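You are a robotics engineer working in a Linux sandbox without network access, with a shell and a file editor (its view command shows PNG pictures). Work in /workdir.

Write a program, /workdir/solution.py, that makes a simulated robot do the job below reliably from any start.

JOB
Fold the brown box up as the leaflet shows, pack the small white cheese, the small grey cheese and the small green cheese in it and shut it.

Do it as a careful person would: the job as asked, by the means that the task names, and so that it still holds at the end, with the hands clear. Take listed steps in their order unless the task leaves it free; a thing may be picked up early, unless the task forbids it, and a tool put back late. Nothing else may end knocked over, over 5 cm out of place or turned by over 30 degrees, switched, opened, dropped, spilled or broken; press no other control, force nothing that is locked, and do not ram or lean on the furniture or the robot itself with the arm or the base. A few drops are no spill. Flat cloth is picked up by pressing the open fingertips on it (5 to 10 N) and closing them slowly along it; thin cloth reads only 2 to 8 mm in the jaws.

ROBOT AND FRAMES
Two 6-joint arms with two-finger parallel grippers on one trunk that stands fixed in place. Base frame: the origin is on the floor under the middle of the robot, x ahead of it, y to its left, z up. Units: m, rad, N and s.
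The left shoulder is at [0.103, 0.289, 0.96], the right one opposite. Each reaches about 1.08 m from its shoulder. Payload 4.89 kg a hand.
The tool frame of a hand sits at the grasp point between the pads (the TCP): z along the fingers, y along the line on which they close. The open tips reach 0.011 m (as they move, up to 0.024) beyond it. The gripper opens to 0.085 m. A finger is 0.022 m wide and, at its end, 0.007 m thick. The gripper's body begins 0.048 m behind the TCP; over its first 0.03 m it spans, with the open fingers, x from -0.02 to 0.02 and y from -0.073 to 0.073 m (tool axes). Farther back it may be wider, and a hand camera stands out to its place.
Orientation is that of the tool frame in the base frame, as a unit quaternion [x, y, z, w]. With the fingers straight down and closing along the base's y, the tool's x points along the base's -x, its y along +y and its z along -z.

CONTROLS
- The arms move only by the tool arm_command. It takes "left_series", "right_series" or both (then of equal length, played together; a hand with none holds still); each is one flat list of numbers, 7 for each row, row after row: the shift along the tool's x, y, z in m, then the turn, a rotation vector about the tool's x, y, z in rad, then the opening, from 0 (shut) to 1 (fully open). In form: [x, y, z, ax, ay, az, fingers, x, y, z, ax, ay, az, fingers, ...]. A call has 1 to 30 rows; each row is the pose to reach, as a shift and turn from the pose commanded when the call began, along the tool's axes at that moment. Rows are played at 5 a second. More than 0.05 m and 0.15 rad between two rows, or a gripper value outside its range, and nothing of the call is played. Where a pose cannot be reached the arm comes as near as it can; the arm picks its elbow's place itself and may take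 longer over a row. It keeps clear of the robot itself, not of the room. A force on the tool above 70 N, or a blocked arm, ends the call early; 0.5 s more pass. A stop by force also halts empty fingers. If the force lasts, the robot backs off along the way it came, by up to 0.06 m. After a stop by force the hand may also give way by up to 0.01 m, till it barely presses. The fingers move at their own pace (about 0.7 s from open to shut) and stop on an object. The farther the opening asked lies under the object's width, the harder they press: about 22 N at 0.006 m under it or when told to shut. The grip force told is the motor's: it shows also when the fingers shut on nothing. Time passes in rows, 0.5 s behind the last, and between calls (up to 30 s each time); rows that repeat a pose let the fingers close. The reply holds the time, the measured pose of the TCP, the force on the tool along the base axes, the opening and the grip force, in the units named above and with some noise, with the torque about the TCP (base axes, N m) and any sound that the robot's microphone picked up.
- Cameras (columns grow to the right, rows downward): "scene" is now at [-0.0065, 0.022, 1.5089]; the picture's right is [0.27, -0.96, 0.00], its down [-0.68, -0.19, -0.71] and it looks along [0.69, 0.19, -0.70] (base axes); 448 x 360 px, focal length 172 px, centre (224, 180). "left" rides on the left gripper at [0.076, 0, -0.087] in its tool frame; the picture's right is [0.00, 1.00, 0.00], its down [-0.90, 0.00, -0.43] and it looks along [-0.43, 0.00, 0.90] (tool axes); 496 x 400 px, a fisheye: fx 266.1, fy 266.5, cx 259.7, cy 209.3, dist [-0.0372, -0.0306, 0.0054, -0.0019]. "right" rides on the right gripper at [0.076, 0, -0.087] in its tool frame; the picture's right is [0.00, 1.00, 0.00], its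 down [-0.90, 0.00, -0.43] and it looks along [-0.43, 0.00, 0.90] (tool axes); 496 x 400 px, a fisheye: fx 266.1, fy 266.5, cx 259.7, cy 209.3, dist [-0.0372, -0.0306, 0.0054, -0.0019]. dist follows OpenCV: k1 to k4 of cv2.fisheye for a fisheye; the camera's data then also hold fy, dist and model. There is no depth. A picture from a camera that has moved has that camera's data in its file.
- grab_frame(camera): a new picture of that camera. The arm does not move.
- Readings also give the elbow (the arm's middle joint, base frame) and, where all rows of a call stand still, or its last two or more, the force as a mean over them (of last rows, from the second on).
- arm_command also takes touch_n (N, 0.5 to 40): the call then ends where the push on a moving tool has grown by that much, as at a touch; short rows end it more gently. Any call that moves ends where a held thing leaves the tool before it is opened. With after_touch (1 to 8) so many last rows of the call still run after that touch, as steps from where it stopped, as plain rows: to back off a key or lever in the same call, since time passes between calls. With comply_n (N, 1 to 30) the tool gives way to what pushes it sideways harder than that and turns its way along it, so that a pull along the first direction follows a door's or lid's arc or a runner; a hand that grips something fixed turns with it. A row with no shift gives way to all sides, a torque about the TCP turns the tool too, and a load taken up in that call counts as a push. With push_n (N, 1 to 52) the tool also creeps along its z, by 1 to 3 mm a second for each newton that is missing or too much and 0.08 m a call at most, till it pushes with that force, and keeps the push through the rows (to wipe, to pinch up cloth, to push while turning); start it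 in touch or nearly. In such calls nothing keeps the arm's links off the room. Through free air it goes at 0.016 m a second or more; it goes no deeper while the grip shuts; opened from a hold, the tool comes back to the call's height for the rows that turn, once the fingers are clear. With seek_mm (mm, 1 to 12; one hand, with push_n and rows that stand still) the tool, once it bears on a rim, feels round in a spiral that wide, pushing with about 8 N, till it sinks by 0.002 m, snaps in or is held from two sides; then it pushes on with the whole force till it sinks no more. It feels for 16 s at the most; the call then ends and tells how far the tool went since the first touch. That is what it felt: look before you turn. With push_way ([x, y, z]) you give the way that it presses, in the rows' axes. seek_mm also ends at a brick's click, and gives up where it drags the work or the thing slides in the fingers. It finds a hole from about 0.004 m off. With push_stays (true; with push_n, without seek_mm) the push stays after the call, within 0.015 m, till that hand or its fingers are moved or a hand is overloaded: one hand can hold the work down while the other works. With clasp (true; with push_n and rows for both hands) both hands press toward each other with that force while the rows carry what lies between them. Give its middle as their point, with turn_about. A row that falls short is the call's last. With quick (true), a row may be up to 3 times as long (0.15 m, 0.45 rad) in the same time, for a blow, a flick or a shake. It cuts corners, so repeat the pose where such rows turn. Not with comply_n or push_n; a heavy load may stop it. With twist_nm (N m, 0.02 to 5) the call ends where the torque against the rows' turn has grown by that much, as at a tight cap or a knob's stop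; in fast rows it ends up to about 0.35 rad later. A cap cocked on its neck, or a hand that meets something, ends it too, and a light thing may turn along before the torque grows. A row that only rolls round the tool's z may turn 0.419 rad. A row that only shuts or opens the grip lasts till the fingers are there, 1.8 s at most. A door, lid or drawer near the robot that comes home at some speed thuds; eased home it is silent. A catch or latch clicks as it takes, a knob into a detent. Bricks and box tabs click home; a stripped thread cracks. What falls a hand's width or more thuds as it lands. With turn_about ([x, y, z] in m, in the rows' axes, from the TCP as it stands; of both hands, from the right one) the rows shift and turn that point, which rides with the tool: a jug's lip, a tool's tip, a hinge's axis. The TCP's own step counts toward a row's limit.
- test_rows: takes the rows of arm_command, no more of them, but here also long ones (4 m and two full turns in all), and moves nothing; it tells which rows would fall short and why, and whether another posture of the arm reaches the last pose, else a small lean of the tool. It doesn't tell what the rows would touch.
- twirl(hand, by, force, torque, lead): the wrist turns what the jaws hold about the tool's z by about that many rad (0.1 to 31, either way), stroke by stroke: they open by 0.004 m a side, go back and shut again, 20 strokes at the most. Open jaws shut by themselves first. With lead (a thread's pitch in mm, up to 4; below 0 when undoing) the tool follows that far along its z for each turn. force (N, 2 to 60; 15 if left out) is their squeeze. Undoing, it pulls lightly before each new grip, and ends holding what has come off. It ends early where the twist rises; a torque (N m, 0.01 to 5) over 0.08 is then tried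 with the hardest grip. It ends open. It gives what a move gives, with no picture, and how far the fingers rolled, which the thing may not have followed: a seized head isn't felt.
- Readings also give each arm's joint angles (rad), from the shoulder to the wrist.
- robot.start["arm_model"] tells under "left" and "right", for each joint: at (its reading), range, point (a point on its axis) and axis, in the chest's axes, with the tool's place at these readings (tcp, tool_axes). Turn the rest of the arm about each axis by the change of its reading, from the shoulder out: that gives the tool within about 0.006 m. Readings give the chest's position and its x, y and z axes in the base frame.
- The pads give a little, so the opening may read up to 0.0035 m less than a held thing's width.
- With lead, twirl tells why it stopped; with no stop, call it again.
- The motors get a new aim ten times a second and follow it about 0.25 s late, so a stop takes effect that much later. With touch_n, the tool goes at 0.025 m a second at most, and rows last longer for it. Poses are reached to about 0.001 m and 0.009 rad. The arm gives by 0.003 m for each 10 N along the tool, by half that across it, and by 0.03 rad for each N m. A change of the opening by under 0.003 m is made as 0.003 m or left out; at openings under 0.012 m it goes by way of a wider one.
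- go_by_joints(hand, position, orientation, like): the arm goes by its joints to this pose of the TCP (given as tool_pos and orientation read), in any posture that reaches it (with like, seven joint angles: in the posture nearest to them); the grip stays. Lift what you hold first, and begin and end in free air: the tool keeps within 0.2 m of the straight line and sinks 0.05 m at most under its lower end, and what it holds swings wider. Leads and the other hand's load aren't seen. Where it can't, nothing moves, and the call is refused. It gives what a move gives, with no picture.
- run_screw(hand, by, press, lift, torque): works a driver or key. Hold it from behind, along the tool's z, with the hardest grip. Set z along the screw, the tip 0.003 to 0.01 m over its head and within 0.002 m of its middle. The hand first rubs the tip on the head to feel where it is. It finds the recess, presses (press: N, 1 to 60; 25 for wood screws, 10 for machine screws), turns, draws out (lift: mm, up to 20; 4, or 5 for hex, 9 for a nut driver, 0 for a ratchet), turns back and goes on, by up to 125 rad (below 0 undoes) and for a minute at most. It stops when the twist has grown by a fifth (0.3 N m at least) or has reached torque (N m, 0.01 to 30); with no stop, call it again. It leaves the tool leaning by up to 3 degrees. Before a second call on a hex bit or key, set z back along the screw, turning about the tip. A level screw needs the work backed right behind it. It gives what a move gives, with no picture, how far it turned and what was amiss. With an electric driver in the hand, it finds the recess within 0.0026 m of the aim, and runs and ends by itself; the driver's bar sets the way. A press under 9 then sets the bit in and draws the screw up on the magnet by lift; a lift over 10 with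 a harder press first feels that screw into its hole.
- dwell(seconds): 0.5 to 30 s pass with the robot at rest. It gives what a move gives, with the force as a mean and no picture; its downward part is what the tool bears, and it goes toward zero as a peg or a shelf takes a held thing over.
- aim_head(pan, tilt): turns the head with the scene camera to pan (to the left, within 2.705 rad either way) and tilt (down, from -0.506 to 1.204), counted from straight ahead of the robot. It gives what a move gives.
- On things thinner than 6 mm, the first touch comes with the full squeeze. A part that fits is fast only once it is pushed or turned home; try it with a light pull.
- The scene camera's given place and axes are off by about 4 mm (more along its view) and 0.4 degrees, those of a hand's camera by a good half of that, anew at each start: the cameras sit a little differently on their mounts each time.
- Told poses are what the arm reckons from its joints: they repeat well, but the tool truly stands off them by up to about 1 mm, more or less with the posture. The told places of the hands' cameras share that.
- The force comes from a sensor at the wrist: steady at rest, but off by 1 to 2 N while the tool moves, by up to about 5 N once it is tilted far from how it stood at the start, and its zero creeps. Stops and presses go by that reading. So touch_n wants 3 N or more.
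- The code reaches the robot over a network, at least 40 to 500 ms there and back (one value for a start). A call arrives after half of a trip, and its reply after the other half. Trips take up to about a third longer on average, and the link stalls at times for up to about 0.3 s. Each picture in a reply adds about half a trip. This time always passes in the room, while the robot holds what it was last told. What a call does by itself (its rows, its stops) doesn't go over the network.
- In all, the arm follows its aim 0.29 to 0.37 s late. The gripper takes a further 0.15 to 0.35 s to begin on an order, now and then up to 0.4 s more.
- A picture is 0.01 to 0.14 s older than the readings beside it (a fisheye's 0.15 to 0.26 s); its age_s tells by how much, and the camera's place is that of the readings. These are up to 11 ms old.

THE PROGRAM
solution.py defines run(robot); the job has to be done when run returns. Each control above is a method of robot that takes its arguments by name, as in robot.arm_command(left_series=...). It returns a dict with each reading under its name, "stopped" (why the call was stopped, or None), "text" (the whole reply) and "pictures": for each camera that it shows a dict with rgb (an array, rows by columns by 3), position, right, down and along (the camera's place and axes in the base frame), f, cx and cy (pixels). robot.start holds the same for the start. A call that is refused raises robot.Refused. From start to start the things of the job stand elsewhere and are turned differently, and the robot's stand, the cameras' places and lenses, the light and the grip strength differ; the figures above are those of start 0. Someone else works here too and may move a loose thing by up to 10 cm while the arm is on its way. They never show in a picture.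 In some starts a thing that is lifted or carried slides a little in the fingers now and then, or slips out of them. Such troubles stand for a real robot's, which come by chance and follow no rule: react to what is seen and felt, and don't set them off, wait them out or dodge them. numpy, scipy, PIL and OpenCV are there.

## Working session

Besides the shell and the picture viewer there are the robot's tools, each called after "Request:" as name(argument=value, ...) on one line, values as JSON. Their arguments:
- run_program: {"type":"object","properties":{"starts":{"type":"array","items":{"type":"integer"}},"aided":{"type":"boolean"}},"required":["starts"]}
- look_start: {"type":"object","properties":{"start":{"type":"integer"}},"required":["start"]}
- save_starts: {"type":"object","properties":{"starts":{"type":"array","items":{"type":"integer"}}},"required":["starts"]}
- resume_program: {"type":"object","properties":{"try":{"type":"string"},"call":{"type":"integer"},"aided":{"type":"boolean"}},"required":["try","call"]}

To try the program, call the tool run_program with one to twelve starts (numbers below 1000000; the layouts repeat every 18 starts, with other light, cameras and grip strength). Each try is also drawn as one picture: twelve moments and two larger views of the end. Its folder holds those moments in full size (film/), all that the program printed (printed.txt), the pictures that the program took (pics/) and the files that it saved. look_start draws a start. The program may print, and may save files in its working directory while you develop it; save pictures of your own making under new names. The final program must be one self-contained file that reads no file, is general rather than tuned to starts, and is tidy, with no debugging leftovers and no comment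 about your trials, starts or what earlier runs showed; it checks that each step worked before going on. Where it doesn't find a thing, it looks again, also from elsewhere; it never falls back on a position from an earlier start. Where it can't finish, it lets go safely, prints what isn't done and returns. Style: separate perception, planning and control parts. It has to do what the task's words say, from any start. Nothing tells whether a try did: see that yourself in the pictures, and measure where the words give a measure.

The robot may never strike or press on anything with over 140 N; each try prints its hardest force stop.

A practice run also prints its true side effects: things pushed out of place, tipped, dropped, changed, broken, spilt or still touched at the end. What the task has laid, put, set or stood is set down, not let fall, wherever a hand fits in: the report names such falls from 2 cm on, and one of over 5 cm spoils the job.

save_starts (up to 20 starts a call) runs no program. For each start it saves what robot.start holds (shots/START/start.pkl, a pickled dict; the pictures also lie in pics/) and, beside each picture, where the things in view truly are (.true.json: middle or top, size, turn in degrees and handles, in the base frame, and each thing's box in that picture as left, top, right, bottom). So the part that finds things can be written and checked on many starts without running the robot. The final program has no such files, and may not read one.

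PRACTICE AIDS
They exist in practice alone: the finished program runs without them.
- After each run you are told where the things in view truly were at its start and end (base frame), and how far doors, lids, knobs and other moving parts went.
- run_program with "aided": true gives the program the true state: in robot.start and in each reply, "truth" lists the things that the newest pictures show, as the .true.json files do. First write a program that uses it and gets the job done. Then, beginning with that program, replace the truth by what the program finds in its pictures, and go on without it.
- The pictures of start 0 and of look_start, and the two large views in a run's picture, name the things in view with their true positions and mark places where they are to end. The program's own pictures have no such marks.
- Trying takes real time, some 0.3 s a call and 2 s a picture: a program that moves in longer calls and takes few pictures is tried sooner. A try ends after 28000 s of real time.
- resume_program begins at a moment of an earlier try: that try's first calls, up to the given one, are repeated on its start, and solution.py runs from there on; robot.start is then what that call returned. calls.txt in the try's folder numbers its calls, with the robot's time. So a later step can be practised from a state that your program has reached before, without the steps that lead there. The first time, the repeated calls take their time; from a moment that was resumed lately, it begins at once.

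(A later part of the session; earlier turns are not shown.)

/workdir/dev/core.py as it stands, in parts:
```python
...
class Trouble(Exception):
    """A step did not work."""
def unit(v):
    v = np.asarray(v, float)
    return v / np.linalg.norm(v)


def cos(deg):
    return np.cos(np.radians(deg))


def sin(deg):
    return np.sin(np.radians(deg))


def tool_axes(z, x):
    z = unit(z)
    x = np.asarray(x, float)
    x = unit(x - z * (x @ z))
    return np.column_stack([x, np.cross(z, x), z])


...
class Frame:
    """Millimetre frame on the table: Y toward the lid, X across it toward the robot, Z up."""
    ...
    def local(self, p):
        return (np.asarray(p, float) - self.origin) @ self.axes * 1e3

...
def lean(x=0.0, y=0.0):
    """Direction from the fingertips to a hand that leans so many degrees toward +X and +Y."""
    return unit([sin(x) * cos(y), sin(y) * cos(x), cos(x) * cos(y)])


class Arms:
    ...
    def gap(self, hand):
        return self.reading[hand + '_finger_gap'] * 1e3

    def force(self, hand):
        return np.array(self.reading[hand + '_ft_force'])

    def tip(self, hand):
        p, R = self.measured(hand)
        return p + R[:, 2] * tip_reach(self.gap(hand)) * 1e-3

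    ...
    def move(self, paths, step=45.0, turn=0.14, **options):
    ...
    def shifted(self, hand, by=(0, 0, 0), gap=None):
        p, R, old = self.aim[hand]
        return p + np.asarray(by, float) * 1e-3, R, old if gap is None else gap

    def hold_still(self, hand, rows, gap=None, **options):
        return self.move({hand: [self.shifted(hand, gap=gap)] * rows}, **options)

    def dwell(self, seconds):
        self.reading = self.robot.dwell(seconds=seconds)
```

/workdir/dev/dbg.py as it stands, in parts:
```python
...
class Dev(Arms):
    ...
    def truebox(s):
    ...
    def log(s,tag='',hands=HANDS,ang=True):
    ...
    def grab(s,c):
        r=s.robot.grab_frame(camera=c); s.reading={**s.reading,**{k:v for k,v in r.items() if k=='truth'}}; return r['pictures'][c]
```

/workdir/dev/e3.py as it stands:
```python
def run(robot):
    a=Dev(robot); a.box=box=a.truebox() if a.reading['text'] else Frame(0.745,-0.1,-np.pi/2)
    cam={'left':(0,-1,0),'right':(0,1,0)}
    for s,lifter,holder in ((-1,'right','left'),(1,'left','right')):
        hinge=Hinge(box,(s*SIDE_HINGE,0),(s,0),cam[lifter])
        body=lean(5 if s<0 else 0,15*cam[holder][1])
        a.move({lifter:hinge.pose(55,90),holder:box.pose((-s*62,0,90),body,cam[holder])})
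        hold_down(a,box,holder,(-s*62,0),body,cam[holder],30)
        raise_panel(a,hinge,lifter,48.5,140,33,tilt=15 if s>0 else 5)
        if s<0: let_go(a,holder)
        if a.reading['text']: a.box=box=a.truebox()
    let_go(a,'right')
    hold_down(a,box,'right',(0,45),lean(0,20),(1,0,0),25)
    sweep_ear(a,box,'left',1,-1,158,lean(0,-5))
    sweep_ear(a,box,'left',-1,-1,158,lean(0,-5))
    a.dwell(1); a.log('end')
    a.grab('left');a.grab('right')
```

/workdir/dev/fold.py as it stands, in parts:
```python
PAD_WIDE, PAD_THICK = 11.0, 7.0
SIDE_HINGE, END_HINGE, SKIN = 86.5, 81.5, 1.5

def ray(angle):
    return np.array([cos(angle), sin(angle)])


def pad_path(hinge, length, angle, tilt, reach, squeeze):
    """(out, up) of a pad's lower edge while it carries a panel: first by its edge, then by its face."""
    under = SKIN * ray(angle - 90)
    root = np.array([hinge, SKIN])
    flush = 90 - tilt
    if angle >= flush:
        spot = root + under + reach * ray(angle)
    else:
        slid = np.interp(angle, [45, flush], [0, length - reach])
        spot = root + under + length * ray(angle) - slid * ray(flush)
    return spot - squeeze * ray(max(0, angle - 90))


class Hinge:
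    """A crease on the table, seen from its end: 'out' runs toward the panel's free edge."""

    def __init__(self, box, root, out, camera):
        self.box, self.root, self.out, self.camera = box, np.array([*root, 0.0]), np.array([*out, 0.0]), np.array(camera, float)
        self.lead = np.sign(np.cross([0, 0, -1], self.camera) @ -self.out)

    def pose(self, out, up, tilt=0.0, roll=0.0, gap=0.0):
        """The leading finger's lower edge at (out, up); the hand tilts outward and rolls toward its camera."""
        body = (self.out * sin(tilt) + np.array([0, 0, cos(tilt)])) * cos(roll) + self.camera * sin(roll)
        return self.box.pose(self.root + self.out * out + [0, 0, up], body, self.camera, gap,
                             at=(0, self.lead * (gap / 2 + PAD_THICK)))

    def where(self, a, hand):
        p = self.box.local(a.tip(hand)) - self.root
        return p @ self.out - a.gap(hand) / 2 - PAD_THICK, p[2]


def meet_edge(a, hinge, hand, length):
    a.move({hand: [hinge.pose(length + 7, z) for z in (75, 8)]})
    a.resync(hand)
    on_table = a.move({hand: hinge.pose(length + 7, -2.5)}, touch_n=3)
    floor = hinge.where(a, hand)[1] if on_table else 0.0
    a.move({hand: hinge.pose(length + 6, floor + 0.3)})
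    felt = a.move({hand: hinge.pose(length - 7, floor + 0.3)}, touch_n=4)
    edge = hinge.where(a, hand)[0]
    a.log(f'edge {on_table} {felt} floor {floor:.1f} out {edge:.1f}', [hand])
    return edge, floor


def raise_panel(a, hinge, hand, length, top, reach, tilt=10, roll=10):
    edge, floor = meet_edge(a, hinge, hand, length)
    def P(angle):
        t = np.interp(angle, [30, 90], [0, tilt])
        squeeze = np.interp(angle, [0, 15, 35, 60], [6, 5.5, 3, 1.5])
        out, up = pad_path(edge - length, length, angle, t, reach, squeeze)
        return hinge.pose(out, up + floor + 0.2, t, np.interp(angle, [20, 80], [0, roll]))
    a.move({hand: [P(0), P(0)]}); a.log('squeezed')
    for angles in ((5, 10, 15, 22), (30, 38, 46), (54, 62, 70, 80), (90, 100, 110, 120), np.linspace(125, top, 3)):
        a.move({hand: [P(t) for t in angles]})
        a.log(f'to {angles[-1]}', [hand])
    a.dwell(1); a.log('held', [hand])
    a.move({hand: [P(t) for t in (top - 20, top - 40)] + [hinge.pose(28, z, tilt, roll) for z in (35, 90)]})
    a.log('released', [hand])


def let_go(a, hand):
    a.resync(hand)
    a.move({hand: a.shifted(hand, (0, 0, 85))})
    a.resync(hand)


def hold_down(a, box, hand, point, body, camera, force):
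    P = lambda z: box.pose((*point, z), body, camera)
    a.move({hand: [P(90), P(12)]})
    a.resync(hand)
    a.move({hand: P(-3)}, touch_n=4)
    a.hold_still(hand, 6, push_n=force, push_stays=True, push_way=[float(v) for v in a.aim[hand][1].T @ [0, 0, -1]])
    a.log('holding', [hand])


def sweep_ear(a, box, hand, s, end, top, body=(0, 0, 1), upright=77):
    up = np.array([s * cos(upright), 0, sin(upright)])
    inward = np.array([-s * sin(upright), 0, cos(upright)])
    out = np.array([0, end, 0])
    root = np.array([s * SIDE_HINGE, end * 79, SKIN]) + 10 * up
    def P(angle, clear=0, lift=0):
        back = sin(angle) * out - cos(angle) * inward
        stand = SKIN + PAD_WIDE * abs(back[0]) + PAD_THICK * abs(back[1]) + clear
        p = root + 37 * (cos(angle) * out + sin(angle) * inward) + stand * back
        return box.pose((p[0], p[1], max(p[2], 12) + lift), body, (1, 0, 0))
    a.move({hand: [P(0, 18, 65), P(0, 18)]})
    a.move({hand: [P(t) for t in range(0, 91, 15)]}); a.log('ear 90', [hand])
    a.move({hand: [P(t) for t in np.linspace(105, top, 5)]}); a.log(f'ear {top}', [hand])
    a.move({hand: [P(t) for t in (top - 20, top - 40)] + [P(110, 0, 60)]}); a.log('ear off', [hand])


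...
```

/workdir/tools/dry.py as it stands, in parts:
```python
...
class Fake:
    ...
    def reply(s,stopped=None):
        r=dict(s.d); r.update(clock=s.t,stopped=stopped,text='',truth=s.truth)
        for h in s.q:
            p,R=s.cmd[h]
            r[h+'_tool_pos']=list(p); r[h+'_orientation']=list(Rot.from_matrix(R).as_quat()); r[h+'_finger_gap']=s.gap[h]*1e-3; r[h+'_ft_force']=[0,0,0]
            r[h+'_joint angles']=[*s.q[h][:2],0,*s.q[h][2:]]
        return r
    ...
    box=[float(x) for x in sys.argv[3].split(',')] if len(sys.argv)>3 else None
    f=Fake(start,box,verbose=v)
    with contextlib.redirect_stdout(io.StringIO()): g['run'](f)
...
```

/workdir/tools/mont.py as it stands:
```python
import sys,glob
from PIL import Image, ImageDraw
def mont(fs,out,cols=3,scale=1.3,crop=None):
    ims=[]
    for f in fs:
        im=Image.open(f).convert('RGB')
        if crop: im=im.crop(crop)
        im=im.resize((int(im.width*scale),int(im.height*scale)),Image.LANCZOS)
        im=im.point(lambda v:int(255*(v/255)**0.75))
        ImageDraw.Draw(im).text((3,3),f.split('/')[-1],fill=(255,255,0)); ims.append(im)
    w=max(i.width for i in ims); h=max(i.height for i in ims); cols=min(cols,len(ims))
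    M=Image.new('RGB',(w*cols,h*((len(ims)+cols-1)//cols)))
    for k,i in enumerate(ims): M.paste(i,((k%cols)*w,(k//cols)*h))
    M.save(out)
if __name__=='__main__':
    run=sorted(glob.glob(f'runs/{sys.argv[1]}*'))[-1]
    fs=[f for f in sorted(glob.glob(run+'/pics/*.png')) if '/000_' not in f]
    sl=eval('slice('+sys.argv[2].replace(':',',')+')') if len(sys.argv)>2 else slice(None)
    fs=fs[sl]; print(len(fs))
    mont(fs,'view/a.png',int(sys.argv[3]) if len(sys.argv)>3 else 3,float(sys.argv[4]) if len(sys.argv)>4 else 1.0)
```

```bash
cd /workdir; head -9 runs/016*/printed.txt | cut -c1-220
```

```text
23.0 holding |L(62.5 -0.2 5.2) e(0.4 0.2 -0.5) F(7.7 -3.3 30.1) g0 |  B(-0 -0 1) 0,0
29.5 edge True True floor 0.1 out 48.2 |R(-141.7 -0.2 0.4) e(0.0 0.0 0.0) F(-0.6 0.1 1.0) g0 |  B(-0 -0 1) 0,0
30.8 squeezed |L(62.2 0.0 5.2) e(0.1 0.4 -0.5) F(7.6 -2.9 30.5) g0 |R(-140.4 -0.0 0.3) e(-4.4 0.1 -0.0) F(-14.2 -1.2 -0.2) g0 |  B(-0 -0 1) 0,0
32.5 to 22 |R(-136.9 0.3 17.8) e(-2.5 0.5 -0.8) F(-10.4 -0.8 -0.5) g0 | Ls=21 B(-0 1 1) 0,0
34.0 to 46 |R(-125.8 0.4 34.5) e(-0.3 0.6 -0.7) F(-0.2 0.4 0.2) g0 | Ls=7 B(-0 1 1) 0,0
35.7 to 80 |R(-101.0 0.1 35.2) e(-0.5 0.3 -0.4) F(0.2 0.0 -0.1) g0 | Ls=7 B(-0 1 1) 0,0
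37.4 to 120 |R(-76.4 0.7 28.6) e(0.1 0.9 -1.2) F(-0.3 0.1 0.0) g0 | Ls=7 B(-0 1 1) 0,0
38.9 to 140.0 |R(-68.3 0.4 21.9) e(-0.6 0.6 -0.5) F(-0.5 -0.3 0.3) g0 | Ls=7 B(-0 1 1) 0,0
40.6 held |R(-68.1 0.4 21.8) e(-0.4 0.6 -0.6) F(-0.6 -0.2 0.4) g0 | Ls=7 B(-0 1 1) 0,0
```

```bash
cd /workdir && python3 - <<'E'
s=open('dev/fold.py').read()
i=s.index('def pad_path'); j=s.index('class Hinge')
s=s[:i]+'''def pad_path(length, angle, tilt, reach, squeeze, start):
    """(out, up) from the crease of a pad's lower edge that carries a panel by its edge, then by its face."""
    under = np.array([0, SKIN]) + SKIN * ray(angle - 90)
    flush = 90 - tilt
    if angle >= flush:
        return under + reach * ray(angle) - squeeze * ray(angle - 90)
    slid = np.interp(angle, [45, flush], [length * sin(start), length - reach])
    return under + (length - squeeze) * ray(angle) - slid * ray(flush)


'''+s[j:]
i=s.index('def raise_panel'); j=s.index('def let_go')
s=s[:i]+'''def nudge(a, hinge, hand, length):
    """Pry the flat panel up a little by friction on its edge, so that it stays off the table."""
    for squeeze in (8, 10, 12):
        edge, floor = meet_edge(a, hinge, hand, length)
        path = [(length - squeeze, -0.6)] + [(length - squeeze) * ray(t) for t in (13, 27)]
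        a.move({hand: [hinge.pose(edge - length + out, floor + up) for out, up in path]})
        a.log('nudged', [hand])
        held = a.force(hand) @ hinge.box.axes @ hinge.out > 4
        a.move({hand: [hinge.pose(edge + 5, floor + up) for up in (16, 1)]})
        a.log('down', [hand])
        if held:
            return edge - length, floor
    raise Trouble('no lift')


def raise_panel(a, hinge, hand, length, top, reach, tilt=10, roll=10):
    crease, floor = nudge(a, hinge, hand, length)
    def P(angle):
        t = np.interp(angle, [30, 90], [0, tilt])
        squeeze = np.interp(angle, [0, 25, 45, 65], [7, 6, 3, 1.5])
        out, up = pad_path(length, angle, t, reach, squeeze, 5)
        return hinge.pose(crease + out, max(up, 0) + floor, t, np.interp(angle, [20, 80], [0, roll]))
    for angles in ((5, 18, 31, 44), (54, 62, 70, 80, 90, 100), np.linspace(110, top, 4)):
        a.move({hand: [P(t) for t in angles]})
        a.log(f'to {angles[-1]}', [hand])
    a.move({hand: [P(t) for t in (top - 20, top - 40)] + [hinge.pose(28, z, tilt, roll) for z in (35, 90)]})
    a.log('released', [hand])


'''+s[j:]
s=s.replace("""    a.hold_still(hand, 6, push_n=force, push_stays=True, push_way=[float(v) for v in a.aim[hand][1].T @ [0, 0, -1]])
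""","""    way = unit(0.2 * unit((SHOULDERS[hand] - a.tip(hand)) * [1, 1, 0]) - [0, 0, 1])
    a.hold_still(hand, 6, push_n=force, push_stays=True, push_way=[float(v) for v in way @ a.aim[hand][1]])
""")
s=s.replace("SIDE_HINGE, END","SHOULDERS = {'left': np.array([0.06, 0.42, 0.96]), 'right': np.array([0.06, -0.42, 0.96])}\nSIDE_HINGE, END")
open('dev/fold.py','w').write(s)
s=open('tools/dry.py').read()
s=s.replace("r[h+'_ft_force']=[0,0,0]","r[h+'_ft_force']=list(np.random.choice([-20.,20.],3))")
s=s.replace("    f=Fake(start","    np.random.seed(int(sys.argv[4]) if len(sys.argv)>4 else 0); f=Fake(start")
open('tools/dry.py','w').write(s)
s=open('dev/fold.py').read()
s=s.replace("held = a.force(hand) @ hinge.box.axes @ hinge.out > 4","held = a.force(hand) @ hinge.box.axes @ hinge.out > 4 or not a.reading['text']")
open('dev/fold.py','w').write(s)
E
sed -i 's/cam\[holder\],30)/cam[holder],35)/' dev/e3.py; ./mk dev/fold.py dev/e3.py && python3 tools/dry.py 14 1
```

```text
calls 44 time 69 worst [ 0.1 21.3 59.6]
```

Request:
resume_program(try="014_start14", call=6, aided=true)

```text
start 14: the program ran to its end; ended at 94 s after 44 calls; force stops 1, the hardest at 70 N; side effects: cheese box is still touched; picture: runs/017_start14/film.png
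truly, at the start (base frame, m): brown box middle [0.775, -0.041, 0.741], turned -177.0 degrees; small white cheese middle [0.955, 0.268, 0.749], turned -139.0 degrees; brown box inside top [0.775, -0.043, 0.743], turned -177.0 degrees; small grey cheese middle [0.643, 0.237, 0.749], turned -159.0 degrees; small green cheese middle [0.941, 0.164, 0.749], turned 173.0 degrees; brown box right lid wing middle [0.684, -0.256, 0.741], turned to 0.0 degrees (shut 90.0, open 0.0); brown box lid middle [0.784, -0.248, 0.741], turned to 0.0 degrees (shut 90.0, open 0.0); brown box right back ear middle [0.669, -0.152, 0.741], turned to 0.0 degrees (shut 90.0, open 0.0); brown box back wall middle [0.78, -0.147, 0.741], turned to -0.0 degrees (shut 90.0, open 0.0); brown box lid flap middle [0.789, -0.344, 0.741], turned to 0.0 degrees (shut 90.0, open 0.0); brown box left lid wing middle [0.885, -0.247, 0.741], turned to 0.0 degrees (shut 90.0, open 0.0); brown box right side middle [0.664, -0.046, 0.741], turned to 0.0 degrees (shut 90.0, open 0.0); brown box left back ear middle [0.891, -0.142, 0.741], turned to 0.0 degrees (shut 90.0, open 0.0); brown box left side middle [0.886, -0.036, 0.741], turned to 0.0 degrees (shut 90.0, open 0.0); brown box right front ear middle [0.659, 0.061, 0.741], turned to -0.0 degrees (shut 90.0, open 0.0); brown box front wall middle [0.77, 0.065, 0.741], turned to -0.0 degrees (shut 90.0, open 0.0)
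truly, at the end (base frame, m): brown box middle [0.748, -0.103, 0.741], turned 175.0 degrees; small white cheese middle [0.955, 0.268, 0.749], turned -139.0 degrees; brown box inside top [0.748, -0.105, 0.743], turned 175.0 degrees; small grey cheese middle [0.643, 0.237, 0.749], turned -159.0 degrees; small green cheese middle [0.941, 0.164, 0.749], turned 173.0 degrees; brown box back wall middle [0.738, -0.209, 0.741], turned to 0.0 degrees (shut 90.0, open 0.0); brown box left front ear middle [0.861, -0.005, 0.758], turned to -1.5 degrees (shut 90.0, open 0.0); brown box right side middle [0.651, -0.094, 0.764], turned to 63.4 degrees (shut 90.0, open 0.0); brown box front wall middle [0.757, 0.003, 0.742], turned to 0.5 degrees (shut 90.0, open 0.0); brown box right back ear middle [0.641, -0.2, 0.763], turned to -1.3 degrees (shut 90.0, open 0.0); brown box left side middle [0.851, -0.112, 0.759], turned to 45.5 degrees (shut 90.0, open 0.0); brown box left back ear middle [0.842, -0.217, 0.759], turned to -0.6 degrees (shut 90.0, open 0.0); brown box wall top middle [0.759, 0.031, 0.742], turned to -0.0 degrees (shut 90.0, open 0.0); brown box right front ear middle [0.684, -0.015, 0.776], turned to 83.5 degrees (shut 90.0, open 0.0); brown box inner wall middle [0.762, 0.058, 0.742], turned to -0.0 degrees (shut 90.0, open 0.0); brown box lid middle [0.73, -0.309, 0.742], turned to -0.0 degrees (shut 90.0, open 0.0)
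truly, parts that move: brown box right lid wing turns from 90 (shut) to 0 (open) degrees: 0 at the start, 0 to 0 on the way, 0 at the end; brown box lid turns from 90 (shut) to 0 (open) degrees: 0 at the start, -0.2 to 0 on the way, -0 at the end; brown box right back ear turns from 90 (shut) to 0 (open) degrees: 0 at the start, -1.4 to 0.1 on the way, -1.3 at the end; brown box back wall turns from 90 (shut) to 0 (open) degrees: -0 at the start, -0 to 0.2 on the way, 0 at the end; brown box lid flap turns from 90 (shut) to 0 (open) degrees: 0 at the start, 0 to 0 on the way, -0 at the end; brown box left lid wing turns from 90 (shut) to 0 (open) degrees: 0 at the start, 0 to 0 on the way, 0 at the end; brown box right side turns from 90 (shut) to 0 (open) degrees: 0 at the start, 0 to 135 on the way, 63.4 at the end; brown box left back ear turns from 90 (shut) to 0 (open) degrees: 0 at the start, -0.6 to 0.1 on the way, -0.6 at the end
.7 nudged |R(-134.4 0.9 20.8) e(-4.8 1.0 2.3) F(-14.2 0.5 1.7) g0 | Ls=25 B(1 -0 1) -1,0
32.0 down |R(-146.1 0.1 0.7) e(0.4 0.2 -0.4) F(0.1 -0.1 0.2) g0 | Ls=7 B(1 -0 1) -1,0
33.7 to 44 |R(-129.5 -0.2 30.7) e(-2.7 -0.1 3.0) F(-9.5 -0.7 3.5) g0 | Ls=47 B(2 -0 1) -1,0
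35.8 to 100 |R(-89.5 -1.1 44.6) e(-2.0 -0.9 11.1) F(-1.7 -2.5 17.8) g0 | Ls=97 B(2 -0 1) -1,0
37.5 to 140.0 |R(-68.9 0.3 25.1) e(-1.1 0.4 2.9) F(-1.6 0.3 4.9) g0 | Ls=134 B(2 -0 1) -1,0
39.3 released |R(-121.7 0.0 89.2) e(-0.2 0.2 -0.2) F(0.2 0.3 0.1) g0 | Ls=68 B(2 -0 1) -1,0
48.0 holding |R(-62.3 -0.6 5.3) e(0.4 0.2 -0.7) F(-1.0 -4.9 34.5) g0 | Ls=68 B(-0 0 1) 0,0
54.5 edge True True floor -0.1 out 47.8 |L(141.3 0.1 -0.2) e(0.0 0.0 0.0) F(-0.1 0.3 0.5) g0 | Ls=68 B(-0 0 1) 0,0
56.0 nudged |L(135.6 0.1 17.0) e(6.3 0.2 -1.3) F(16.2 -0.1 1.1) g0 | Rs=21 Ls=68 B(-0 0 1) 0,0
57.3 down |L(146.5 -0.3 1.2) e(0.3 -0.2 0.3) F(0.3 0.2 -0.2) g0 | Rs=4 Ls=68 B(-1 0 1) 0,0
59.0 to 44 |L(128.9 0.3 26.9) e(2.7 0.4 -0.3) F(7.0 0.9 -0.4) g0 | Rs=38 Ls=68 B(-1 0 1) 0,0
61.1 to 100 |L(85.8 0.6 43.7) e(-0.5 0.6 11.5) F(2.4 0.5 20.8) g0 | Rs=98 Ls=68 B(-1 0 1) 0,0
62.8 to 140.0 |L(68.6 -0.6 24.2) e(1.6 -0.6 3.4) F(4.7 -0.2 6.8) g0 | Rs=135 Ls=68 B(-1 0 1) 0,0
64.7 released |L(122.0 -0.6 88.1) e(0.9 -0.6 -0.1) F(0.6 0.2 1.3) g0 | Rs=69 Ls=68 B(-1 0 1) 0,0
73.4 holding |R(-0.1 45.0 3.1) e(0.3 0.3 -1.4) F(1.1 -2.2 25.2) g0 | Rs=69 Ls=68 B(2 1 1) 0,0
80.0 ear 90 |L(53.2 -87.6 20.7) e(0.4 -0.1 1.1) F(0.0 -1.4 1.1) g0 | Rs=82 Ls=68 Rfe=100 B(-4 5 1) -4,0
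    >> stops so far: 1, the hardest at 70 N
81.9 ear 158 |L(63.1 -50.2 18.3) e(0.5 -0.3 1.0) F(-0.6 -0.6 0.4) g0 | Rs=64 Ls=68 Rfe=163 B(-4 5 1) -4,0
    >> stops so far: 1, the hardest at 70 N
83.5 ear off |L(51.6 -77.8 81.1) e(0.5 -0.5 1.1) F(0.3 0.1 0.5) g0 | Rs=63 Ls=68 Rfe=84 B(-4 5 1) -4,0
    >> stops so far: 1, the hardest at 70 N
88.1 ear 90 |L(-51.8 -87.3 19.9) e(0.9 0.1 0.3) F(0.0 -0.2 1.3) g0 | Rs=63 Ls=46 Rfe=84 B(-4 5 1) -4,0
    >> stops so far: 1, the hardest at 70 N
89.9 ear 158 |L(-62.1 -49.6 17.8) e(0.3 0.3 0.5) F(0.5 0.0 0.4) g0 | Rs=63 Ls=46 Rfe=84 B(-4 5 1) -4,0
    >> stops so far: 1, the hardest at 70 N
91.6 ear off |L(-51.0 -77.7 80.2) e(-0.2 -0.4 0.2) F(-0.1 0.3 0.6) g0 | Rs=63 Ls=46 Rfe=84 B(-4 5 1) -4,0
    >> stops so far: 1, the hardest at 70 N
93.3 end |L(-51.1 -77.7 80.1) e(-0.3 -0.4 0.1) F(-0.1 0.5 0.4) g0 |R(-2.4 47.0 3.7) e(-1.8 2.2 -0.7) F(1.0 1.2 6.3) g0 | Rs=63 Ls=46 Rfe=84 B(-4 5 1) -4,0
    >> stops so far: 1, the hardest at 70 N
```

```bash
cd /workdir && sed -n 1,45p runs/017*/calls.txt | awk '{printf "%s:%s ",$1,$2}'; cat > dev/e4.py <<'E'
def run(robot):
    a=Dev(robot); a.box=box=Frame(0.745,-0.0985,-np.pi/2)
    a.log('start',['right'])
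    p=a.aim['right']
    back=lambda: (a.move({'right':a.shifted('right',(45,0,15))}),a.log('back',['right']),a.dwell(3),a.log('3s',['right']))
    a.dwell(8); a.log('held 8',['right']); back()
    a.move({'right':p}); a.dwell(30); a.log('held 30',['right']); back()
    a.move({'right':p}); a.move({'right':a.shifted('right',(-4,0,-7))}); a.log('deeper',['right']); a.move({'right':p}); back()
    a.move({'right':p}); a.move({'right':a.shifted('right',(-6,0,-13))}); a.log('deeper',['right']); a.move({'right':p}); back()
    a.grab('left')
E
./mk dev/fold.py dev/e4.py
```

```text
1:3.6 2:5.1 3:6.5 4:8.0 5:10.3 6:11.8 7:17.9 8:19.3 9:20.8 10:22.9 11:25.3 12:26.7 13:27.8 14:29.2 15:30.7 16:32.0 17:33.7 18:35.8 19:37.5 20:39.3 21:40.6 22:43.0 23:44.5 24:45.9 25:48.0 26:50.4 27:52.0 28:53.1 29:54.5 30:56.0 31:57.3 32:59.0 33:61.1 34:62.8 35:64.7 36:66.0 37:69.8 38:71.3 39:73.4 40:77.7 41:80.0 42:81.9 43:83.5 44:85.6 45:88.1 
```

Request:
resume_program(try="017_start14", call=19, aided=true)

```text
start 14: the program ran to its end; ended at 106 s after 18 calls; force stops 0; side effects: cheese box is still touched; picture: runs/018_start14/film.png
truly, at the start (base frame, m): brown box middle [0.775, -0.041, 0.741], turned -177.0 degrees; small white cheese middle [0.955, 0.268, 0.749], turned -139.0 degrees; brown box inside top [0.775, -0.043, 0.743], turned -177.0 degrees; small grey cheese middle [0.643, 0.237, 0.749], turned -159.0 degrees; small green cheese middle [0.941, 0.164, 0.749], turned 173.0 degrees; brown box right lid wing middle [0.684, -0.256, 0.741], turned to 0.0 degrees (shut 90.0, open 0.0); brown box lid middle [0.784, -0.248, 0.741], turned to 0.0 degrees (shut 90.0, open 0.0); brown box right back ear middle [0.669, -0.152, 0.741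], turned to 0.0 degrees (shut 90.0, open 0.0); brown box back wall middle [0.78, -0.147, 0.741], turned to -0.0 degrees (shut 90.0, open 0.0); brown box lid flap middle [0.789, -0.344, 0.741], turned to 0.0 degrees (shut 90.0, open 0.0); brown box left lid wing middle [0.885, -0.247, 0.741], turned to 0.0 degrees (shut 90.0, open 0.0); brown box right side middle [0.664, -0.046, 0.741], turned to 0.0 degrees (shut 90.0, open 0.0); brown box left back ear middle [0.891, -0.142, 0.741], turned to 0.0 degrees (shut 90.0, open 0.0); brown box left side middle [0.886, -0.036, 0.741], turned to 0.0 degrees (shut 90.0, open 0.0); brown box right front ear middle [0.659, 0.061, 0.741], turned to -0.0 degrees (shut 90.0, open 0.0); brown box front wall middle [0.77, 0.065, 0.741], turned to -0.0 degrees (shut 90.0, open 0.0)
truly, at the end (base frame, m): brown box middle [0.743, -0.098, 0.741], turned 179.0 degrees; brown box inside top [0.743, -0.1, 0.743], turned 179.0 degrees; small green cheese middle [0.941, 0.164, 0.749], turned 173.0 degrees; brown box left side middle [0.833, -0.1, 0.766], turned to 82.8 degrees (shut 90.0, open 0.0); brown box right side middle [0.632, -0.096, 0.742], turned to 0.2 degrees (shut 90.0, open 0.0); brown box left back ear middle [0.834, -0.205, 0.765], turned to -5.7 degrees (shut 90.0, open 0.0); brown box right front ear middle [0.634, 0.011, 0.742], turned to 0.0 degrees (shut 90.0, open 0.0); brown box left front ear middle [0.837, 0.008, 0.765], turned to -5.7 degrees (shut 90.0, open 0.0); brown box front wall middle [0.745, 0.008, 0.742], turned to 0.1 degrees (shut 90.0, open 0.0); brown box right back ear middle [0.631, -0.202, 0.742], turned to 0.2 degrees (shut 90.0, open 0.0); brown box back wall middle [0.742, -0.204, 0.741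], turned to 0.1 degrees (shut 90.0, open 0.0); brown box wall top middle [0.745, 0.036, 0.742], turned to -0.0 degrees (shut 90.0, open 0.0); brown box inner wall middle [0.746, 0.063, 0.742], turned to -0.0 degrees (shut 90.0, open 0.0); brown box left lid wing middle [0.841, -0.31, 0.742], turned to -0.0 degrees (shut 90.0, open 0.0); brown box right lid wing middle [0.639, -0.307, 0.742], turned to 0.0 degrees (shut 90.0, open 0.0); box leaflet middle [1.086, -0.142, 0.873], turned -88.0 degrees
truly, parts that move: brown box right lid wing turns from 90 (shut) to 0 (open) degrees: 0 at the start, 0 to 0 on the way, 0 at the end; brown box lid turns from 90 (shut) to 0 (open) degrees: 0 at the start, -0.1 to 0 on the way, -0.1 at the end; brown box right back ear turns from 90 (shut) to 0 (open) degrees: 0 at the start, 0 to 0.2 on the way, 0.2 at the end; brown box back wall turns from 90 (shut) to 0 (open) degrees: -0 at the start, -0 to 0.1 on the way, 0.1 at the end; brown box lid flap turns from 90 (shut) to 0 (open) degrees: 0 at the start, 0 to 0 on the way, -0 at the end; brown box left lid wing turns from 90 (shut) to 0 (open) degrees: 0 at the start, 0 to 0 on the way, -0 at the end; brown box right side turns from 90 (shut) to 0 (open) degrees: 0 at the start, 0 to 0.2 on the way, 0.2 at the end; brown box left back ear turns from 90 (shut) to 0 (open) degrees: 0 at the start, -14.5 to 0.1 on the way, -5.7 at the end
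37.5 start |R(-68.8 0.5 24.9) e(0.0 0.0 0.0) F(-1.6 0.3 4.9) g0 | Ls=134 B(2 -1 1) -1,0
46.2 held 8 |R(-68.9 0.4 24.8) e(-0.1 -0.1 -0.1) F(-2.1 0.7 4.5) g0 | Ls=134 B(2 -1 1) -1,0
47.5 back |R(-111.7 0.4 36.5) e(2.0 -0.1 -3.4) F(0.4 0.4 -0.2) g0 | Ls=79 B(2 -1 1) -1,0
51.2 3s |R(-111.9 0.3 36.6) e(1.8 -0.1 -3.3) F(0.4 0.2 -0.2) g0 | Ls=79 B(2 -1 1) -1,0
83.2 held 30 |R(-68.5 0.5 24.1) e(0.4 -0.0 -0.8) F(-4.8 -0.3 2.7) g0 | Ls=135 Lfe=-2 Lbe=-2 B(2 -1 1) -1,0
84.5 back |R(-111.9 -0.2 36.4) e(1.8 -0.7 -3.5) F(1.1 0.2 -0.1) g0 | Ls=80 B(2 -1 1) -1,0
88.2 3s |R(-112.4 -0.0 37.0) e(1.3 -0.5 -2.9) F(0.5 0.2 0.0) g0 | Ls=80 B(2 -1 1) -1,0
90.6 deeper |R(-66.4 0.1 21.6) e(-1.4 -0.3 3.8) F(-8.1 -1.1 10.4) g0 | Ls=140 Lfe=-10 Lbe=-10 B(2 -1 1) -1,0
93.0 back |R(-111.9 -0.0 36.9) e(1.8 -0.5 -3.0) F(0.3 -0.1 0.1) g0 | Ls=82 B(2 -1 1) -1,0
96.7 3s |R(-112.1 -0.2 36.6) e(1.6 -0.6 -3.3) F(0.4 0.1 -0.1) g0 | Ls=82 B(2 -1 1) -1,0
99.1 deeper |R(-65.9 0.3 20.2) e(-2.8 -0.1 8.4) F(-8.2 0.5 18.2) g0 | Ls=143 Lfe=-14 Lbe=-14 B(2 -1 1) -1,0
101.5 back |R(-112.0 -0.0 36.7) e(1.7 -0.5 -3.2) F(0.4 -0.1 0.3) g0 | Ls=83 Lfe=-6 Lbe=-6 B(2 -1 1) -1,0
105.2 3s |R(-112.1 0.2 36.8) e(1.6 -0.3 -3.1) F(0.8 -0.0 0.0) g0 | Ls=83 Lfe=-6 Lbe=-6 B(2 -1 1) -1,0
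```

```bash
cd /workdir && python3 - <<'E'
s=open('dev/fold.py').read()
i=s.index('class Hinge'); j=s.index('def meet_edge')
s=s[:i]+'''class Hinge:
    """A crease on the table, seen from its end: 'out' runs toward the panel's free edge."""

    def __init__(self, box, root, out, camera=(1, 0, 0)):
        self.box, self.root, self.out, self.camera = box, np.array([*root, 0.0]), np.array([*out, 0.0]), np.array(camera, float)
        self.lead = -self.out @ tool_axes((0, 0, -1), camera)[:, :2]

    def pose(self, out, up, tilt=0.0, gap=0.0):
        """The fingers' leading lower edge at (out, up), the hand tilted outward."""
        return self.box.pose(self.root + self.out * out + [0, 0, up], self.out * sin(tilt) + [0, 0, cos(tilt)],
                             self.camera, gap, at=self.lead * [PAD_WIDE, gap / 2 + PAD_THICK])

    def where(self, a, hand):
        p = self.box.local(a.tip(hand)) - self.root
        return p @ self.out - abs(self.lead) @ [PAD_WIDE, a.gap(hand) / 2 + PAD_THICK], p[2]


'''+s[j:]
i=s.index('def nudge'); j=s.index('def let_go')
s=s[:i]+'''def nudge(a, hinge, hand, length, angles=(13, 27)):
    """Pry the flat panel up a little by friction on its edge, so that it stays off the table."""
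    for squeeze in (8, 10, 12):
        edge, floor = meet_edge(a, hinge, hand, length)
        path = [(length - squeeze, -0.6)] + [(length - squeeze) * ray(t) for t in angles]
        a.move({hand: [hinge.pose(edge - length + out, floor + up) for out, up in path]})
        a.log('nudged', [hand])
        held = a.force(hand) @ hinge.box.axes @ hinge.out > 3 or not a.reading['text']
        a.move({hand: [hinge.pose(edge + 5, floor + up) for up in (16, 1)]})
        a.log('down', [hand])
        if held:
            return edge - length, floor
    raise Trouble('no lift')


def raise_panel(a, hinge, hand, length, top, reach, tilt=10):
    crease, floor = nudge(a, hinge, hand, length)
    def P(angle):
        t = np.interp(angle, [30, 140], [0, tilt])
        squeeze = np.interp(angle, [0, 25, 45, 65], [7, 6, 3, 1.5])
        out, up = pad_path(length, angle, t, reach, squeeze, 5)
        return hinge.pose(crease + out, max(up, 0) + floor, t)
    for angles in ((5, 18, 31, 44, 54, 62, 70), (80, 90, 100), np.linspace(110, top, 4)):
        a.move({hand: [P(t) for t in angles]})
        a.log(f'to {angles[-1]}', [hand])
    a.dwell(4)
    a.move({hand: [P(t) for t in (top - 20, top - 40)] + [hinge.pose(28, z, tilt) for z in (35, 90)]})
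    a.log('released', [hand])


def rolled(wall, roll, reach):
    """(out, up) of a spot on the inner wall's outer face, with the front wall and the roll at these angles."""
    return ([0, SKIN] + 49.5 * ray(wall) + 7 * ray(wall + roll / 2) + reach * ray(wall + roll)
            + SKIN * ray(wall + roll - 90))


def roll_front(a, box, hand):
    crease, floor = nudge(a, Hinge(box, (0, -END_HINGE - 53), (0, -1)), hand, 50.5, (14, 28, 42, 55))
    hinge = Hinge(box, (0, -END_HINGE - crease), (0, -1))
    P = lambda p, gap=0: hinge.pose(p[0], p[1] + floor, gap=gap)
    for rolls in ((15, 30, 45, 60), (75, 90)):
        a.move({hand: [P(rolled(0, r, 47 - np.interp(r, [30, 90], [5, 2])) - [0, 10]) for r in rolls]}); a.log(f'roll {rolls[-1]}', [hand])
    for walls in ((8, 16, 24, 32), (40, 50, 60), (68, 76, 84), (90,)):
        a.move({hand: [P(rolled(w, 90 + w / 6, 35)) for w in walls]}); a.log(f'wall {walls[-1]}', [hand])
    a.grab('right')
    return hinge, floor


'''+s[j:]
s=s.replace("upright=77","upright=79").replace("[P(0, 18, 65), P(0, 18)]","[P(0, 30, 65), P(0, 30)]")
s=s.replace("""a.log(f'ear {top}', [hand])
""","""a.log(f'ear {top}', [hand])
    a.dwell(3)
""")
open('dev/fold.py','w').write(s)
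E
cat > dev/e3.py <<'E'
def run(robot):
    a=Dev(robot); a.box=box=a.truebox() if a.reading['text'] else Frame(0.745,-0.1,-np.pi/2)
    for s,lifter,holder in ((-1,'right','left'),(1,'left','right')):
        hinge=Hinge(box,(s*SIDE_HINGE,0),(s,0))
        body,cam=(lean(30),(1,0,0)) if s<0 else (lean(0,12),(1,1.2,0))
        a.move({lifter:hinge.pose(55,90),holder:box.pose((-s*58,0,90),body,cam)})
        hold_down(a,box,holder,(-s*58,0),body,cam,35)
        raise_panel(a,hinge,lifter,48,141,33,tilt=25 if s>0 else 8)
        let_go(a,holder)
        if a.reading['text']: a.box=box=a.truebox()
    hold_down(a,box,'right',(0,40),lean(0,20),(1,0,0),35)
    if a.reading['text']: a.box=box=a.truebox()
    sweep_ear(a,box,'left',1,-1,150,lean(0,-5))
    sweep_ear(a,box,'left',-1,-1,150,lean(0,-5))
    roll_front(a,box,'left')
E
./mk dev/fold.py dev/e3.py && python3 tools/dry.py 14 1
```

```text
calls 58 time 96 worst [ 0.1 12.4 51.6]#25 nudge:242 ik 0.1l clear 12 w3/w2 table 64 Rpalm limit 1.07 l1
#27 raise_panel:260 ik 0.1l clear 14 w3/w2 table 64 Rpalm limit 1.07 l1
```

```bash
cd /workdir && sed -i 's/(lean(0,12),(1,1.2,0))/(lean(-6,18),(1,1.2,0))/; s/box.pose((-s\*58,0,90)/box.pose((-s*58,0,90)/' dev/e3.py && ./mk dev/fold.py dev/e3.py && python3 tools/dry.py 14 2 2>&1 | awk '$6<45{print $1,$2,$4,$6,$7,$12,$13}'
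```

```text
#16 let_go:287 0.0l 36 w3/elbow 1.08 l1
#38 sweep_ear:313 0.1l 42 finger/finger 1.08 l1
#43 sweep_ear:313 0.1l 42 finger/finger 0.74 l2
#56 roll_front:280 0.0l 22 finger/finger 0.91 l2
#57 roll_front:280 0.1l 16 finger/finger 0.90 l2
```

```bash
cd /workdir && sed -i "s/(0,40),lean(0,20),(1,0,0),35)/(0,40),lean(0,22),(0,1,0),35)/" dev/e3.py && ./mk dev/fold.py dev/e3.py && python3 tools/dry.py 14 2 2>&1 | awk '$6<45{print $1,$2,$4,$6,$7,$12,$13}'
```

```text
#16 let_go:287 0.0l 36 w3/elbow 1.08 l1
#56 roll_front:280 0.0l 43 finger/palm 0.91 l2
#57 roll_front:280 0.1l 37 finger/palm 0.90 l2
```

Request:
resume_program(try="014_start14", call=6, aided=true)

```text
start 14: the program ran to its end; ended at 123 s after 58 calls; force stops 0; side effects: cheese box is still touched; cheese box inner is still touched; picture: runs/019_start14/film.png
truly, at the start (base frame, m): brown box middle [0.775, -0.041, 0.741], turned -177.0 degrees; small white cheese middle [0.955, 0.268, 0.749], turned -139.0 degrees; brown box inside top [0.775, -0.043, 0.743], turned -177.0 degrees; small grey cheese middle [0.643, 0.237, 0.749], turned -159.0 degrees; small green cheese middle [0.941, 0.164, 0.749], turned 173.0 degrees; brown box right lid wing middle [0.684, -0.256, 0.741], turned to 0.0 degrees (shut 90.0, open 0.0); brown box lid middle [0.784, -0.248, 0.741], turned to 0.0 degrees (shut 90.0, open 0.0); brown box right back ear middle [0.669, -0.152, 0.741], turned to 0.0 degrees (shut 90.0, open 0.0); brown box back wall middle [0.78, -0.147, 0.741], turned to -0.0 degrees (shut 90.0, open 0.0); brown box lid flap middle [0.789, -0.344, 0.741], turned to 0.0 degrees (shut 90.0, open 0.0); brown box left lid wing middle [0.885, -0.247, 0.741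], turned to 0.0 degrees (shut 90.0, open 0.0); brown box right side middle [0.664, -0.046, 0.741], turned to 0.0 degrees (shut 90.0, open 0.0); brown box left back ear middle [0.891, -0.142, 0.741], turned to 0.0 degrees (shut 90.0, open 0.0); brown box left side middle [0.886, -0.036, 0.741], turned to 0.0 degrees (shut 90.0, open 0.0); brown box right front ear middle [0.659, 0.061, 0.741], turned to -0.0 degrees (shut 90.0, open 0.0); brown box front wall middle [0.77, 0.065, 0.741], turned to -0.0 degrees (shut 90.0, open 0.0)
truly, at the end (base frame, m): brown box middle [0.743, -0.102, 0.741], turned 179.0 degrees; brown box inside top [0.743, -0.103, 0.743], turned 179.0 degrees; small grey cheese middle [0.643, 0.237, 0.749], turned -159.0 degrees; small green cheese middle [0.941, 0.164, 0.749], turned 173.0 degrees; brown box inner wall middle [0.744, -0.051, 0.796], turned to 73.6 degrees (shut 90.0, open 0.0); brown box wall top middle [0.744, -0.025, 0.794], turned to 14.4 degrees (shut 90.0, open 0.0); brown box front wall middle [0.744, -0.022, 0.766], turned to 94.7 degrees (shut 90.0, open 0.0); brown box back wall middle [0.741, -0.208, 0.741], turned to 0.3 degrees (shut 90.0, open 0.0); brown box right front ear middle [0.678, -0.036, 0.771], turned to 118.1 degrees (shut 90.0, open 0.0); brown box left front ear middle [0.81, -0.038, 0.771], turned to 117.2 degrees (shut 90.0, open 0.0); brown box right side middle [0.651, -0.1, 0.766], turned to 78.7 degrees (shut 90.0, open 0.0); brown box left side middle [0.834, -0.104, 0.766], turned to 78.7 degrees (shut 90.0, open 0.0); brown box right back ear middle [0.649, -0.206, 0.765], turned to -0.7 degrees (shut 90.0, open 0.0); brown box left back ear middle [0.832, -0.209, 0.765], turned to -1.2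 degrees (shut 90.0, open 0.0); brown box lid middle [0.738, -0.309, 0.742], turned to -0.3 degrees (shut 90.0, open 0.0); brown box right lid wing middle [0.637, -0.31, 0.742], turned to 0.0 degrees (shut 90.0, open 0.0)
truly, parts that move: brown box right lid wing turns from 90 (shut) to 0 (open) degrees: 0 at the start, 0 to 0 on the way, 0 at the end; brown box lid turns from 90 (shut) to 0 (open) degrees: 0 at the start, -0.3 to 0 on the way, -0.3 at the end; brown box right back ear turns from 90 (shut) to 0 (open) degrees: 0 at the start, -0.7 to 0.1 on the way, -0.7 at the end; brown box back wall turns from 90 (shut) to 0 (open) degrees: -0 at the start, -0 to 0.3 on the way, 0.3 at the end; brown box lid flap turns from 90 (shut) to 0 (open) degrees: 0 at the start, 0 to 0 on the way, -0 at the end; brown box left lid wing turns from 90 (shut) to 0 (open) degrees: 0 at the start, 0 to 0 on the way, 0 at the end; brown box right side turns from 90 (shut) to 0 (open) degrees: 0 at the start, 0 to 134.6 on the way, 78.7 at the end; brown box left back ear turns from 90 (shut) to 0 (open) degrees: 0 at the start, -2.1 to 0 on the way, -1.2 at the end
.1) e(0.0 0.0 0.0) F(3.0 -0.4 1.5) g0 | Ls=73 B(0 1 1) 0,0
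59.1 nudged |L(141.5 0.2 17.2) e(6.9 0.4 -0.9) F(20.0 -1.1 1.3) g0 | Rs=20 Ls=73 B(-2 1 1) 0,0
60.4 down |L(150.8 -0.5 1.0) e(-0.7 -0.4 0.1) F(0.1 0.0 -0.1) g0 | Rs=4 Ls=73 B(-2 1 1) 0,0
62.7 to 70 |L(115.5 -0.1 31.4) e(1.6 0.1 0.1) F(5.5 -0.8 1.5) g0 | Rs=65 Ls=73 B(-2 1 1) 0,0
64.2 to 100 |L(94.1 -0.0 32.0) e(1.7 0.2 1.1) F(5.9 -1.1 2.9) g0 | Rs=94 Ls=73 B(-2 1 1) 0,0
65.9 to 141.0 |L(72.8 0.4 20.7) e(0.9 0.6 3.2) F(5.5 -1.2 5.4) g0 | Rs=134 Ls=73 B(-2 1 1) 0,0
72.7 released |L(125.0 -0.4 85.4) e(0.6 -0.3 0.0) F(1.0 -0.4 1.5) g0 | Rs=78 Ls=73 B(-2 1 1) 0,0
79.9 holding |R(0.3 40.1 6.5) e(0.3 0.3 -0.8) F(3.7 -3.0 36.6) g0 | Rs=77 Ls=73 B(-0 0 1) 0,0
84.2 ear 90 |L(52.3 -88.3 19.4) e(0.3 -0.7 1.0) F(0.5 -1.5 0.6) g0 | Rs=85 Ls=73 Rfe=95 B(0 0 1) 0,0
86.1 ear 150 |L(58.5 -55.0 18.0) e(0.6 -0.7 0.8) F(-0.3 -0.9 0.5) g0 | Rs=76 Ls=73 Rfe=147 B(0 0 1) 0,0
91.5 ear off |L(51.1 -77.1 79.3) e(0.9 0.3 0.6) F(-0.0 0.1 0.3) g0 | Rs=73 Ls=73 Rfe=84 B(0 0 1) 0,0
97.0 ear 90 |L(-52.1 -88.4 18.8) e(0.1 -0.9 0.4) F(0.2 -0.3 0.7) g0 | Rs=73 Ls=84 Rfe=84 Lfe=95 B(0 0 1) 0,0
98.9 ear 150 |L(-57.9 -54.7 17.9) e(0.2 -0.5 0.7) F(0.4 -0.7 0.8) g0 | Rs=73 Ls=77 Rfe=84 Lfe=146 B(0 0 1) 0,0
104.3 ear off |L(-49.9 -77.8 79.3) e(0.5 -0.4 0.6) F(-0.1 0.5 0.6) g0 | Rs=73 Ls=74 Rfe=84 Lfe=83 B(0 0 1) 0,0
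110.5 edge True True floor -0.1 out 48.4 |L(-0.4 -189.9 0.1) e(0.0 0.0 0.0) F(1.3 -0.9 1.3) g0 | Rs=73 Ls=74 Rfe=84 Lfe=83 B(0 0 1) 0,0
112.3 nudged |L(-0.1 -167.8 38.9) e(0.0 -3.9 4.2) F(0.8 -11.2 9.1) g0 | Rs=73 Ls=74 Rfe=84 Lfe=83 wt=14 iw=40 B(0 1 1) 0,0
113.6 down |L(0.8 -194.4 1.1) e(0.9 0.4 0.2) F(-0.3 0.2 -0.2) g0 | Rs=73 Ls=74 Rfe=84 Lfe=83 wt=2 iw=16 B(0 1 1) 0,0
115.3 roll 60 |L(0.1 -166.6 32.7) e(0.2 -1.7 0.9) F(-1.6 -4.6 2.3) g0 | Rs=73 Ls=74 Rfe=84 Lfe=83 wt=15 iw=52 B(-1 2 1) 0,0
116.6 roll 90 |L(0.7 -143.1 42.5) e(0.8 -0.8 1.1) F(0.4 -3.2 1.4) g0 | Rs=73 Ls=74 Rfe=84 Lfe=83 fw=8 wt=15 iw=74 B(-1 2 1) 0,0
118.3 wall 32 |L(0.8 -110.4 63.7) e(0.9 -0.9 0.4) F(-1.0 -3.5 0.9) g0 | Rs=73 Ls=74 Rfe=84 Lfe=83 fw=39 wt=14 iw=74 B(-1 2 1) 0,0
119.8 wall 60 |L(1.1 -76.5 66.6) e(1.2 -0.3 2.4) F(-1.0 -1.9 3.0) g0 | Rs=73 Ls=74 Rfe=84 Lfe=83 fw=67 wt=14 iw=75 B(-1 2 1) 0,0
121.2 wall 84 |L(1.0 -50.0 58.7) e(1.2 1.5 6.6) F(0.3 1.0 9.7) g0 | Rs=77 Ls=77 Rfe=113 Lfe=112 fw=92 wt=12 iw=75 B(-1 2 1) 0,0
122.3 wall 90 |L(1.2 -46.6 56.7) e(1.3 0.0 9.1) F(4.6 -5.3 15.9) g0 | Rs=79 Ls=79 Rfe=118 Lfe=117 fw=95 wt=14 iw=74 B(-1 2 1) 0,0
```

```bash
cd /workdir; head -18 runs/019*/printed.txt | cut -c1-220
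```

```text
20.3 holding |L(58.7 -0.2 7.8) e(1.0 -0.4 -1.1) F(-1.3 1.2 36.0) g0 |  B(-0 -0 1) 0,0
25.9 edge True True floor 0.2 out 49.4 |R(-146.9 -0.7 1.9) e(0.0 0.0 0.0) F(-0.3 -0.3 0.4) g0 |  B(1 1 1) -1,0
27.4 nudged |R(-140.2 1.4 20.2) e(-5.2 1.4 1.8) F(-16.6 0.1 1.7) g0 | Ls=24 B(2 1 1) -1,0
28.7 down |R(-151.6 0.6 -0.0) e(0.3 0.7 -1.2) F(0.6 -0.6 1.0) g0 | Ls=6 B(3 1 1) -1,0
31.0 to 70 |R(-117.1 0.7 33.7) e(-1.1 0.7 0.0) F(-5.6 -0.2 2.4) g0 | Ls=65 B(3 1 1) -1,0
32.4 to 100 |R(-94.1 0.2 33.1) e(-0.7 0.2 -0.1) F(-4.3 -0.1 2.1) g0 | Ls=94 B(3 1 1) -1,0
34.1 to 141.0 |R(-74.1 -0.0 23.2) e(-0.8 -0.0 2.3) F(-2.7 0.3 7.2) g0 | Ls=135 B(3 1 1) -1,0
41.6 released |R(-126.1 0.0 86.8) e(-0.6 0.2 -1.7) F(-0.3 0.2 -0.1) g0 | Ls=78 B(2 1 1) -1,0
51.2 holding |R(-58.5 0.2 4.5) e(0.2 0.1 -1.1) F(-0.3 -2.9 36.0) g0 | Ls=73 B(0 1 1) 0,0
57.6 edge True True floor -0.1 out 49.1 |L(146.6 0.5 0.1) e(0.0 0.0 0.0) F(3.0 -0.4 1.5) g0 | Ls=73 B(0 1 1) 0,0
59.1 nudged |L(141.5 0.2 17.2) e(6.9 0.4 -0.9) F(20.0 -1.1 1.3) g0 | Rs=20 Ls=73 B(-2 1 1) 0,0
60.4 down |L(150.8 -0.5 1.0) e(-0.7 -0.4 0.1) F(0.1 0.0 -0.1) g0 | Rs=4 Ls=73 B(-2 1 1) 0,0
62.7 to 70 |L(115.5 -0.1 31.4) e(1.6 0.1 0.1) F(5.5 -0.8 1.5) g0 | Rs=65 Ls=73 B(-2 1 1) 0,0
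64.2 to 100 |L(94.1 -0.0 32.0) e(1.7 0.2 1.1) F(5.9 -1.1 2.9) g0 | Rs=94 Ls=73 B(-2 1 1) 0,0
65.9 to 141.0 |L(72.8 0.4 20.7) e(0.9 0.6 3.2) F(5.5 -1.2 5.4) g0 | Rs=134 Ls=73 B(-2 1 1) 0,0
72.7 released |L(125.0 -0.4 85.4) e(0.6 -0.3 0.0) F(1.0 -0.4 1.5) g0 | Rs=78 Ls=73 B(-2 1 1) 0,0
79.9 holding |R(0.3 40.1 6.5) e(0.3 0.3 -0.8) F(3.7 -3.0 36.6) g0 | Rs=77 Ls=73 B(-0 0 1) 0,0
84.2 ear 90 |L(52.3 -88.3 19.4) e(0.3 -0.7 1.0) F(0.5 -1.5 0.6) g0 | Rs=85 Ls=73 Rfe=95 B(0 0 1) 0,0
```

```bash
cd /workdir && ls runs/019*/pics | tail -4; python3 tools/mont.py 019 -1: 1 2.0; tail -8 runs/019*/calls.txt
```

```text
086_right.json
086_right.png
0
57 113.6 s arm_command
58 115.3 s arm_command
59 116.6 s arm_command
60 118.3 s arm_command
61 119.8 s arm_command
62 121.2 s arm_command
63 122.3 s arm_command
64 122.5 s grab_frameTraceback (most recent call last):
  File "/workdir/tools/mont.py", line 20, in <module>
    mont(fs,'view/a.png',int(sys.argv[3]) if len(sys.argv)>3 else 3,float(sys.argv[4]) if len(sys.argv)>4 else 1.0)
    ~~~~^^^^^^^^^^^^^^^^^^^^^^^^^^^^^^^^^^^^^^^^^^^^^^^^^^^^^^^^^^^^^^^^^^^^^^^^^^^^^^^^^^^^^^^^^^^^^^^^^^^^^^^^^^^
  File "/workdir/tools/mont.py", line 11, in mont
    w=max(i.width for i in ims); h=max(i.height for i in ims); cols=min(cols,len(ims))
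ValueError: max() iterable argument is empty
```

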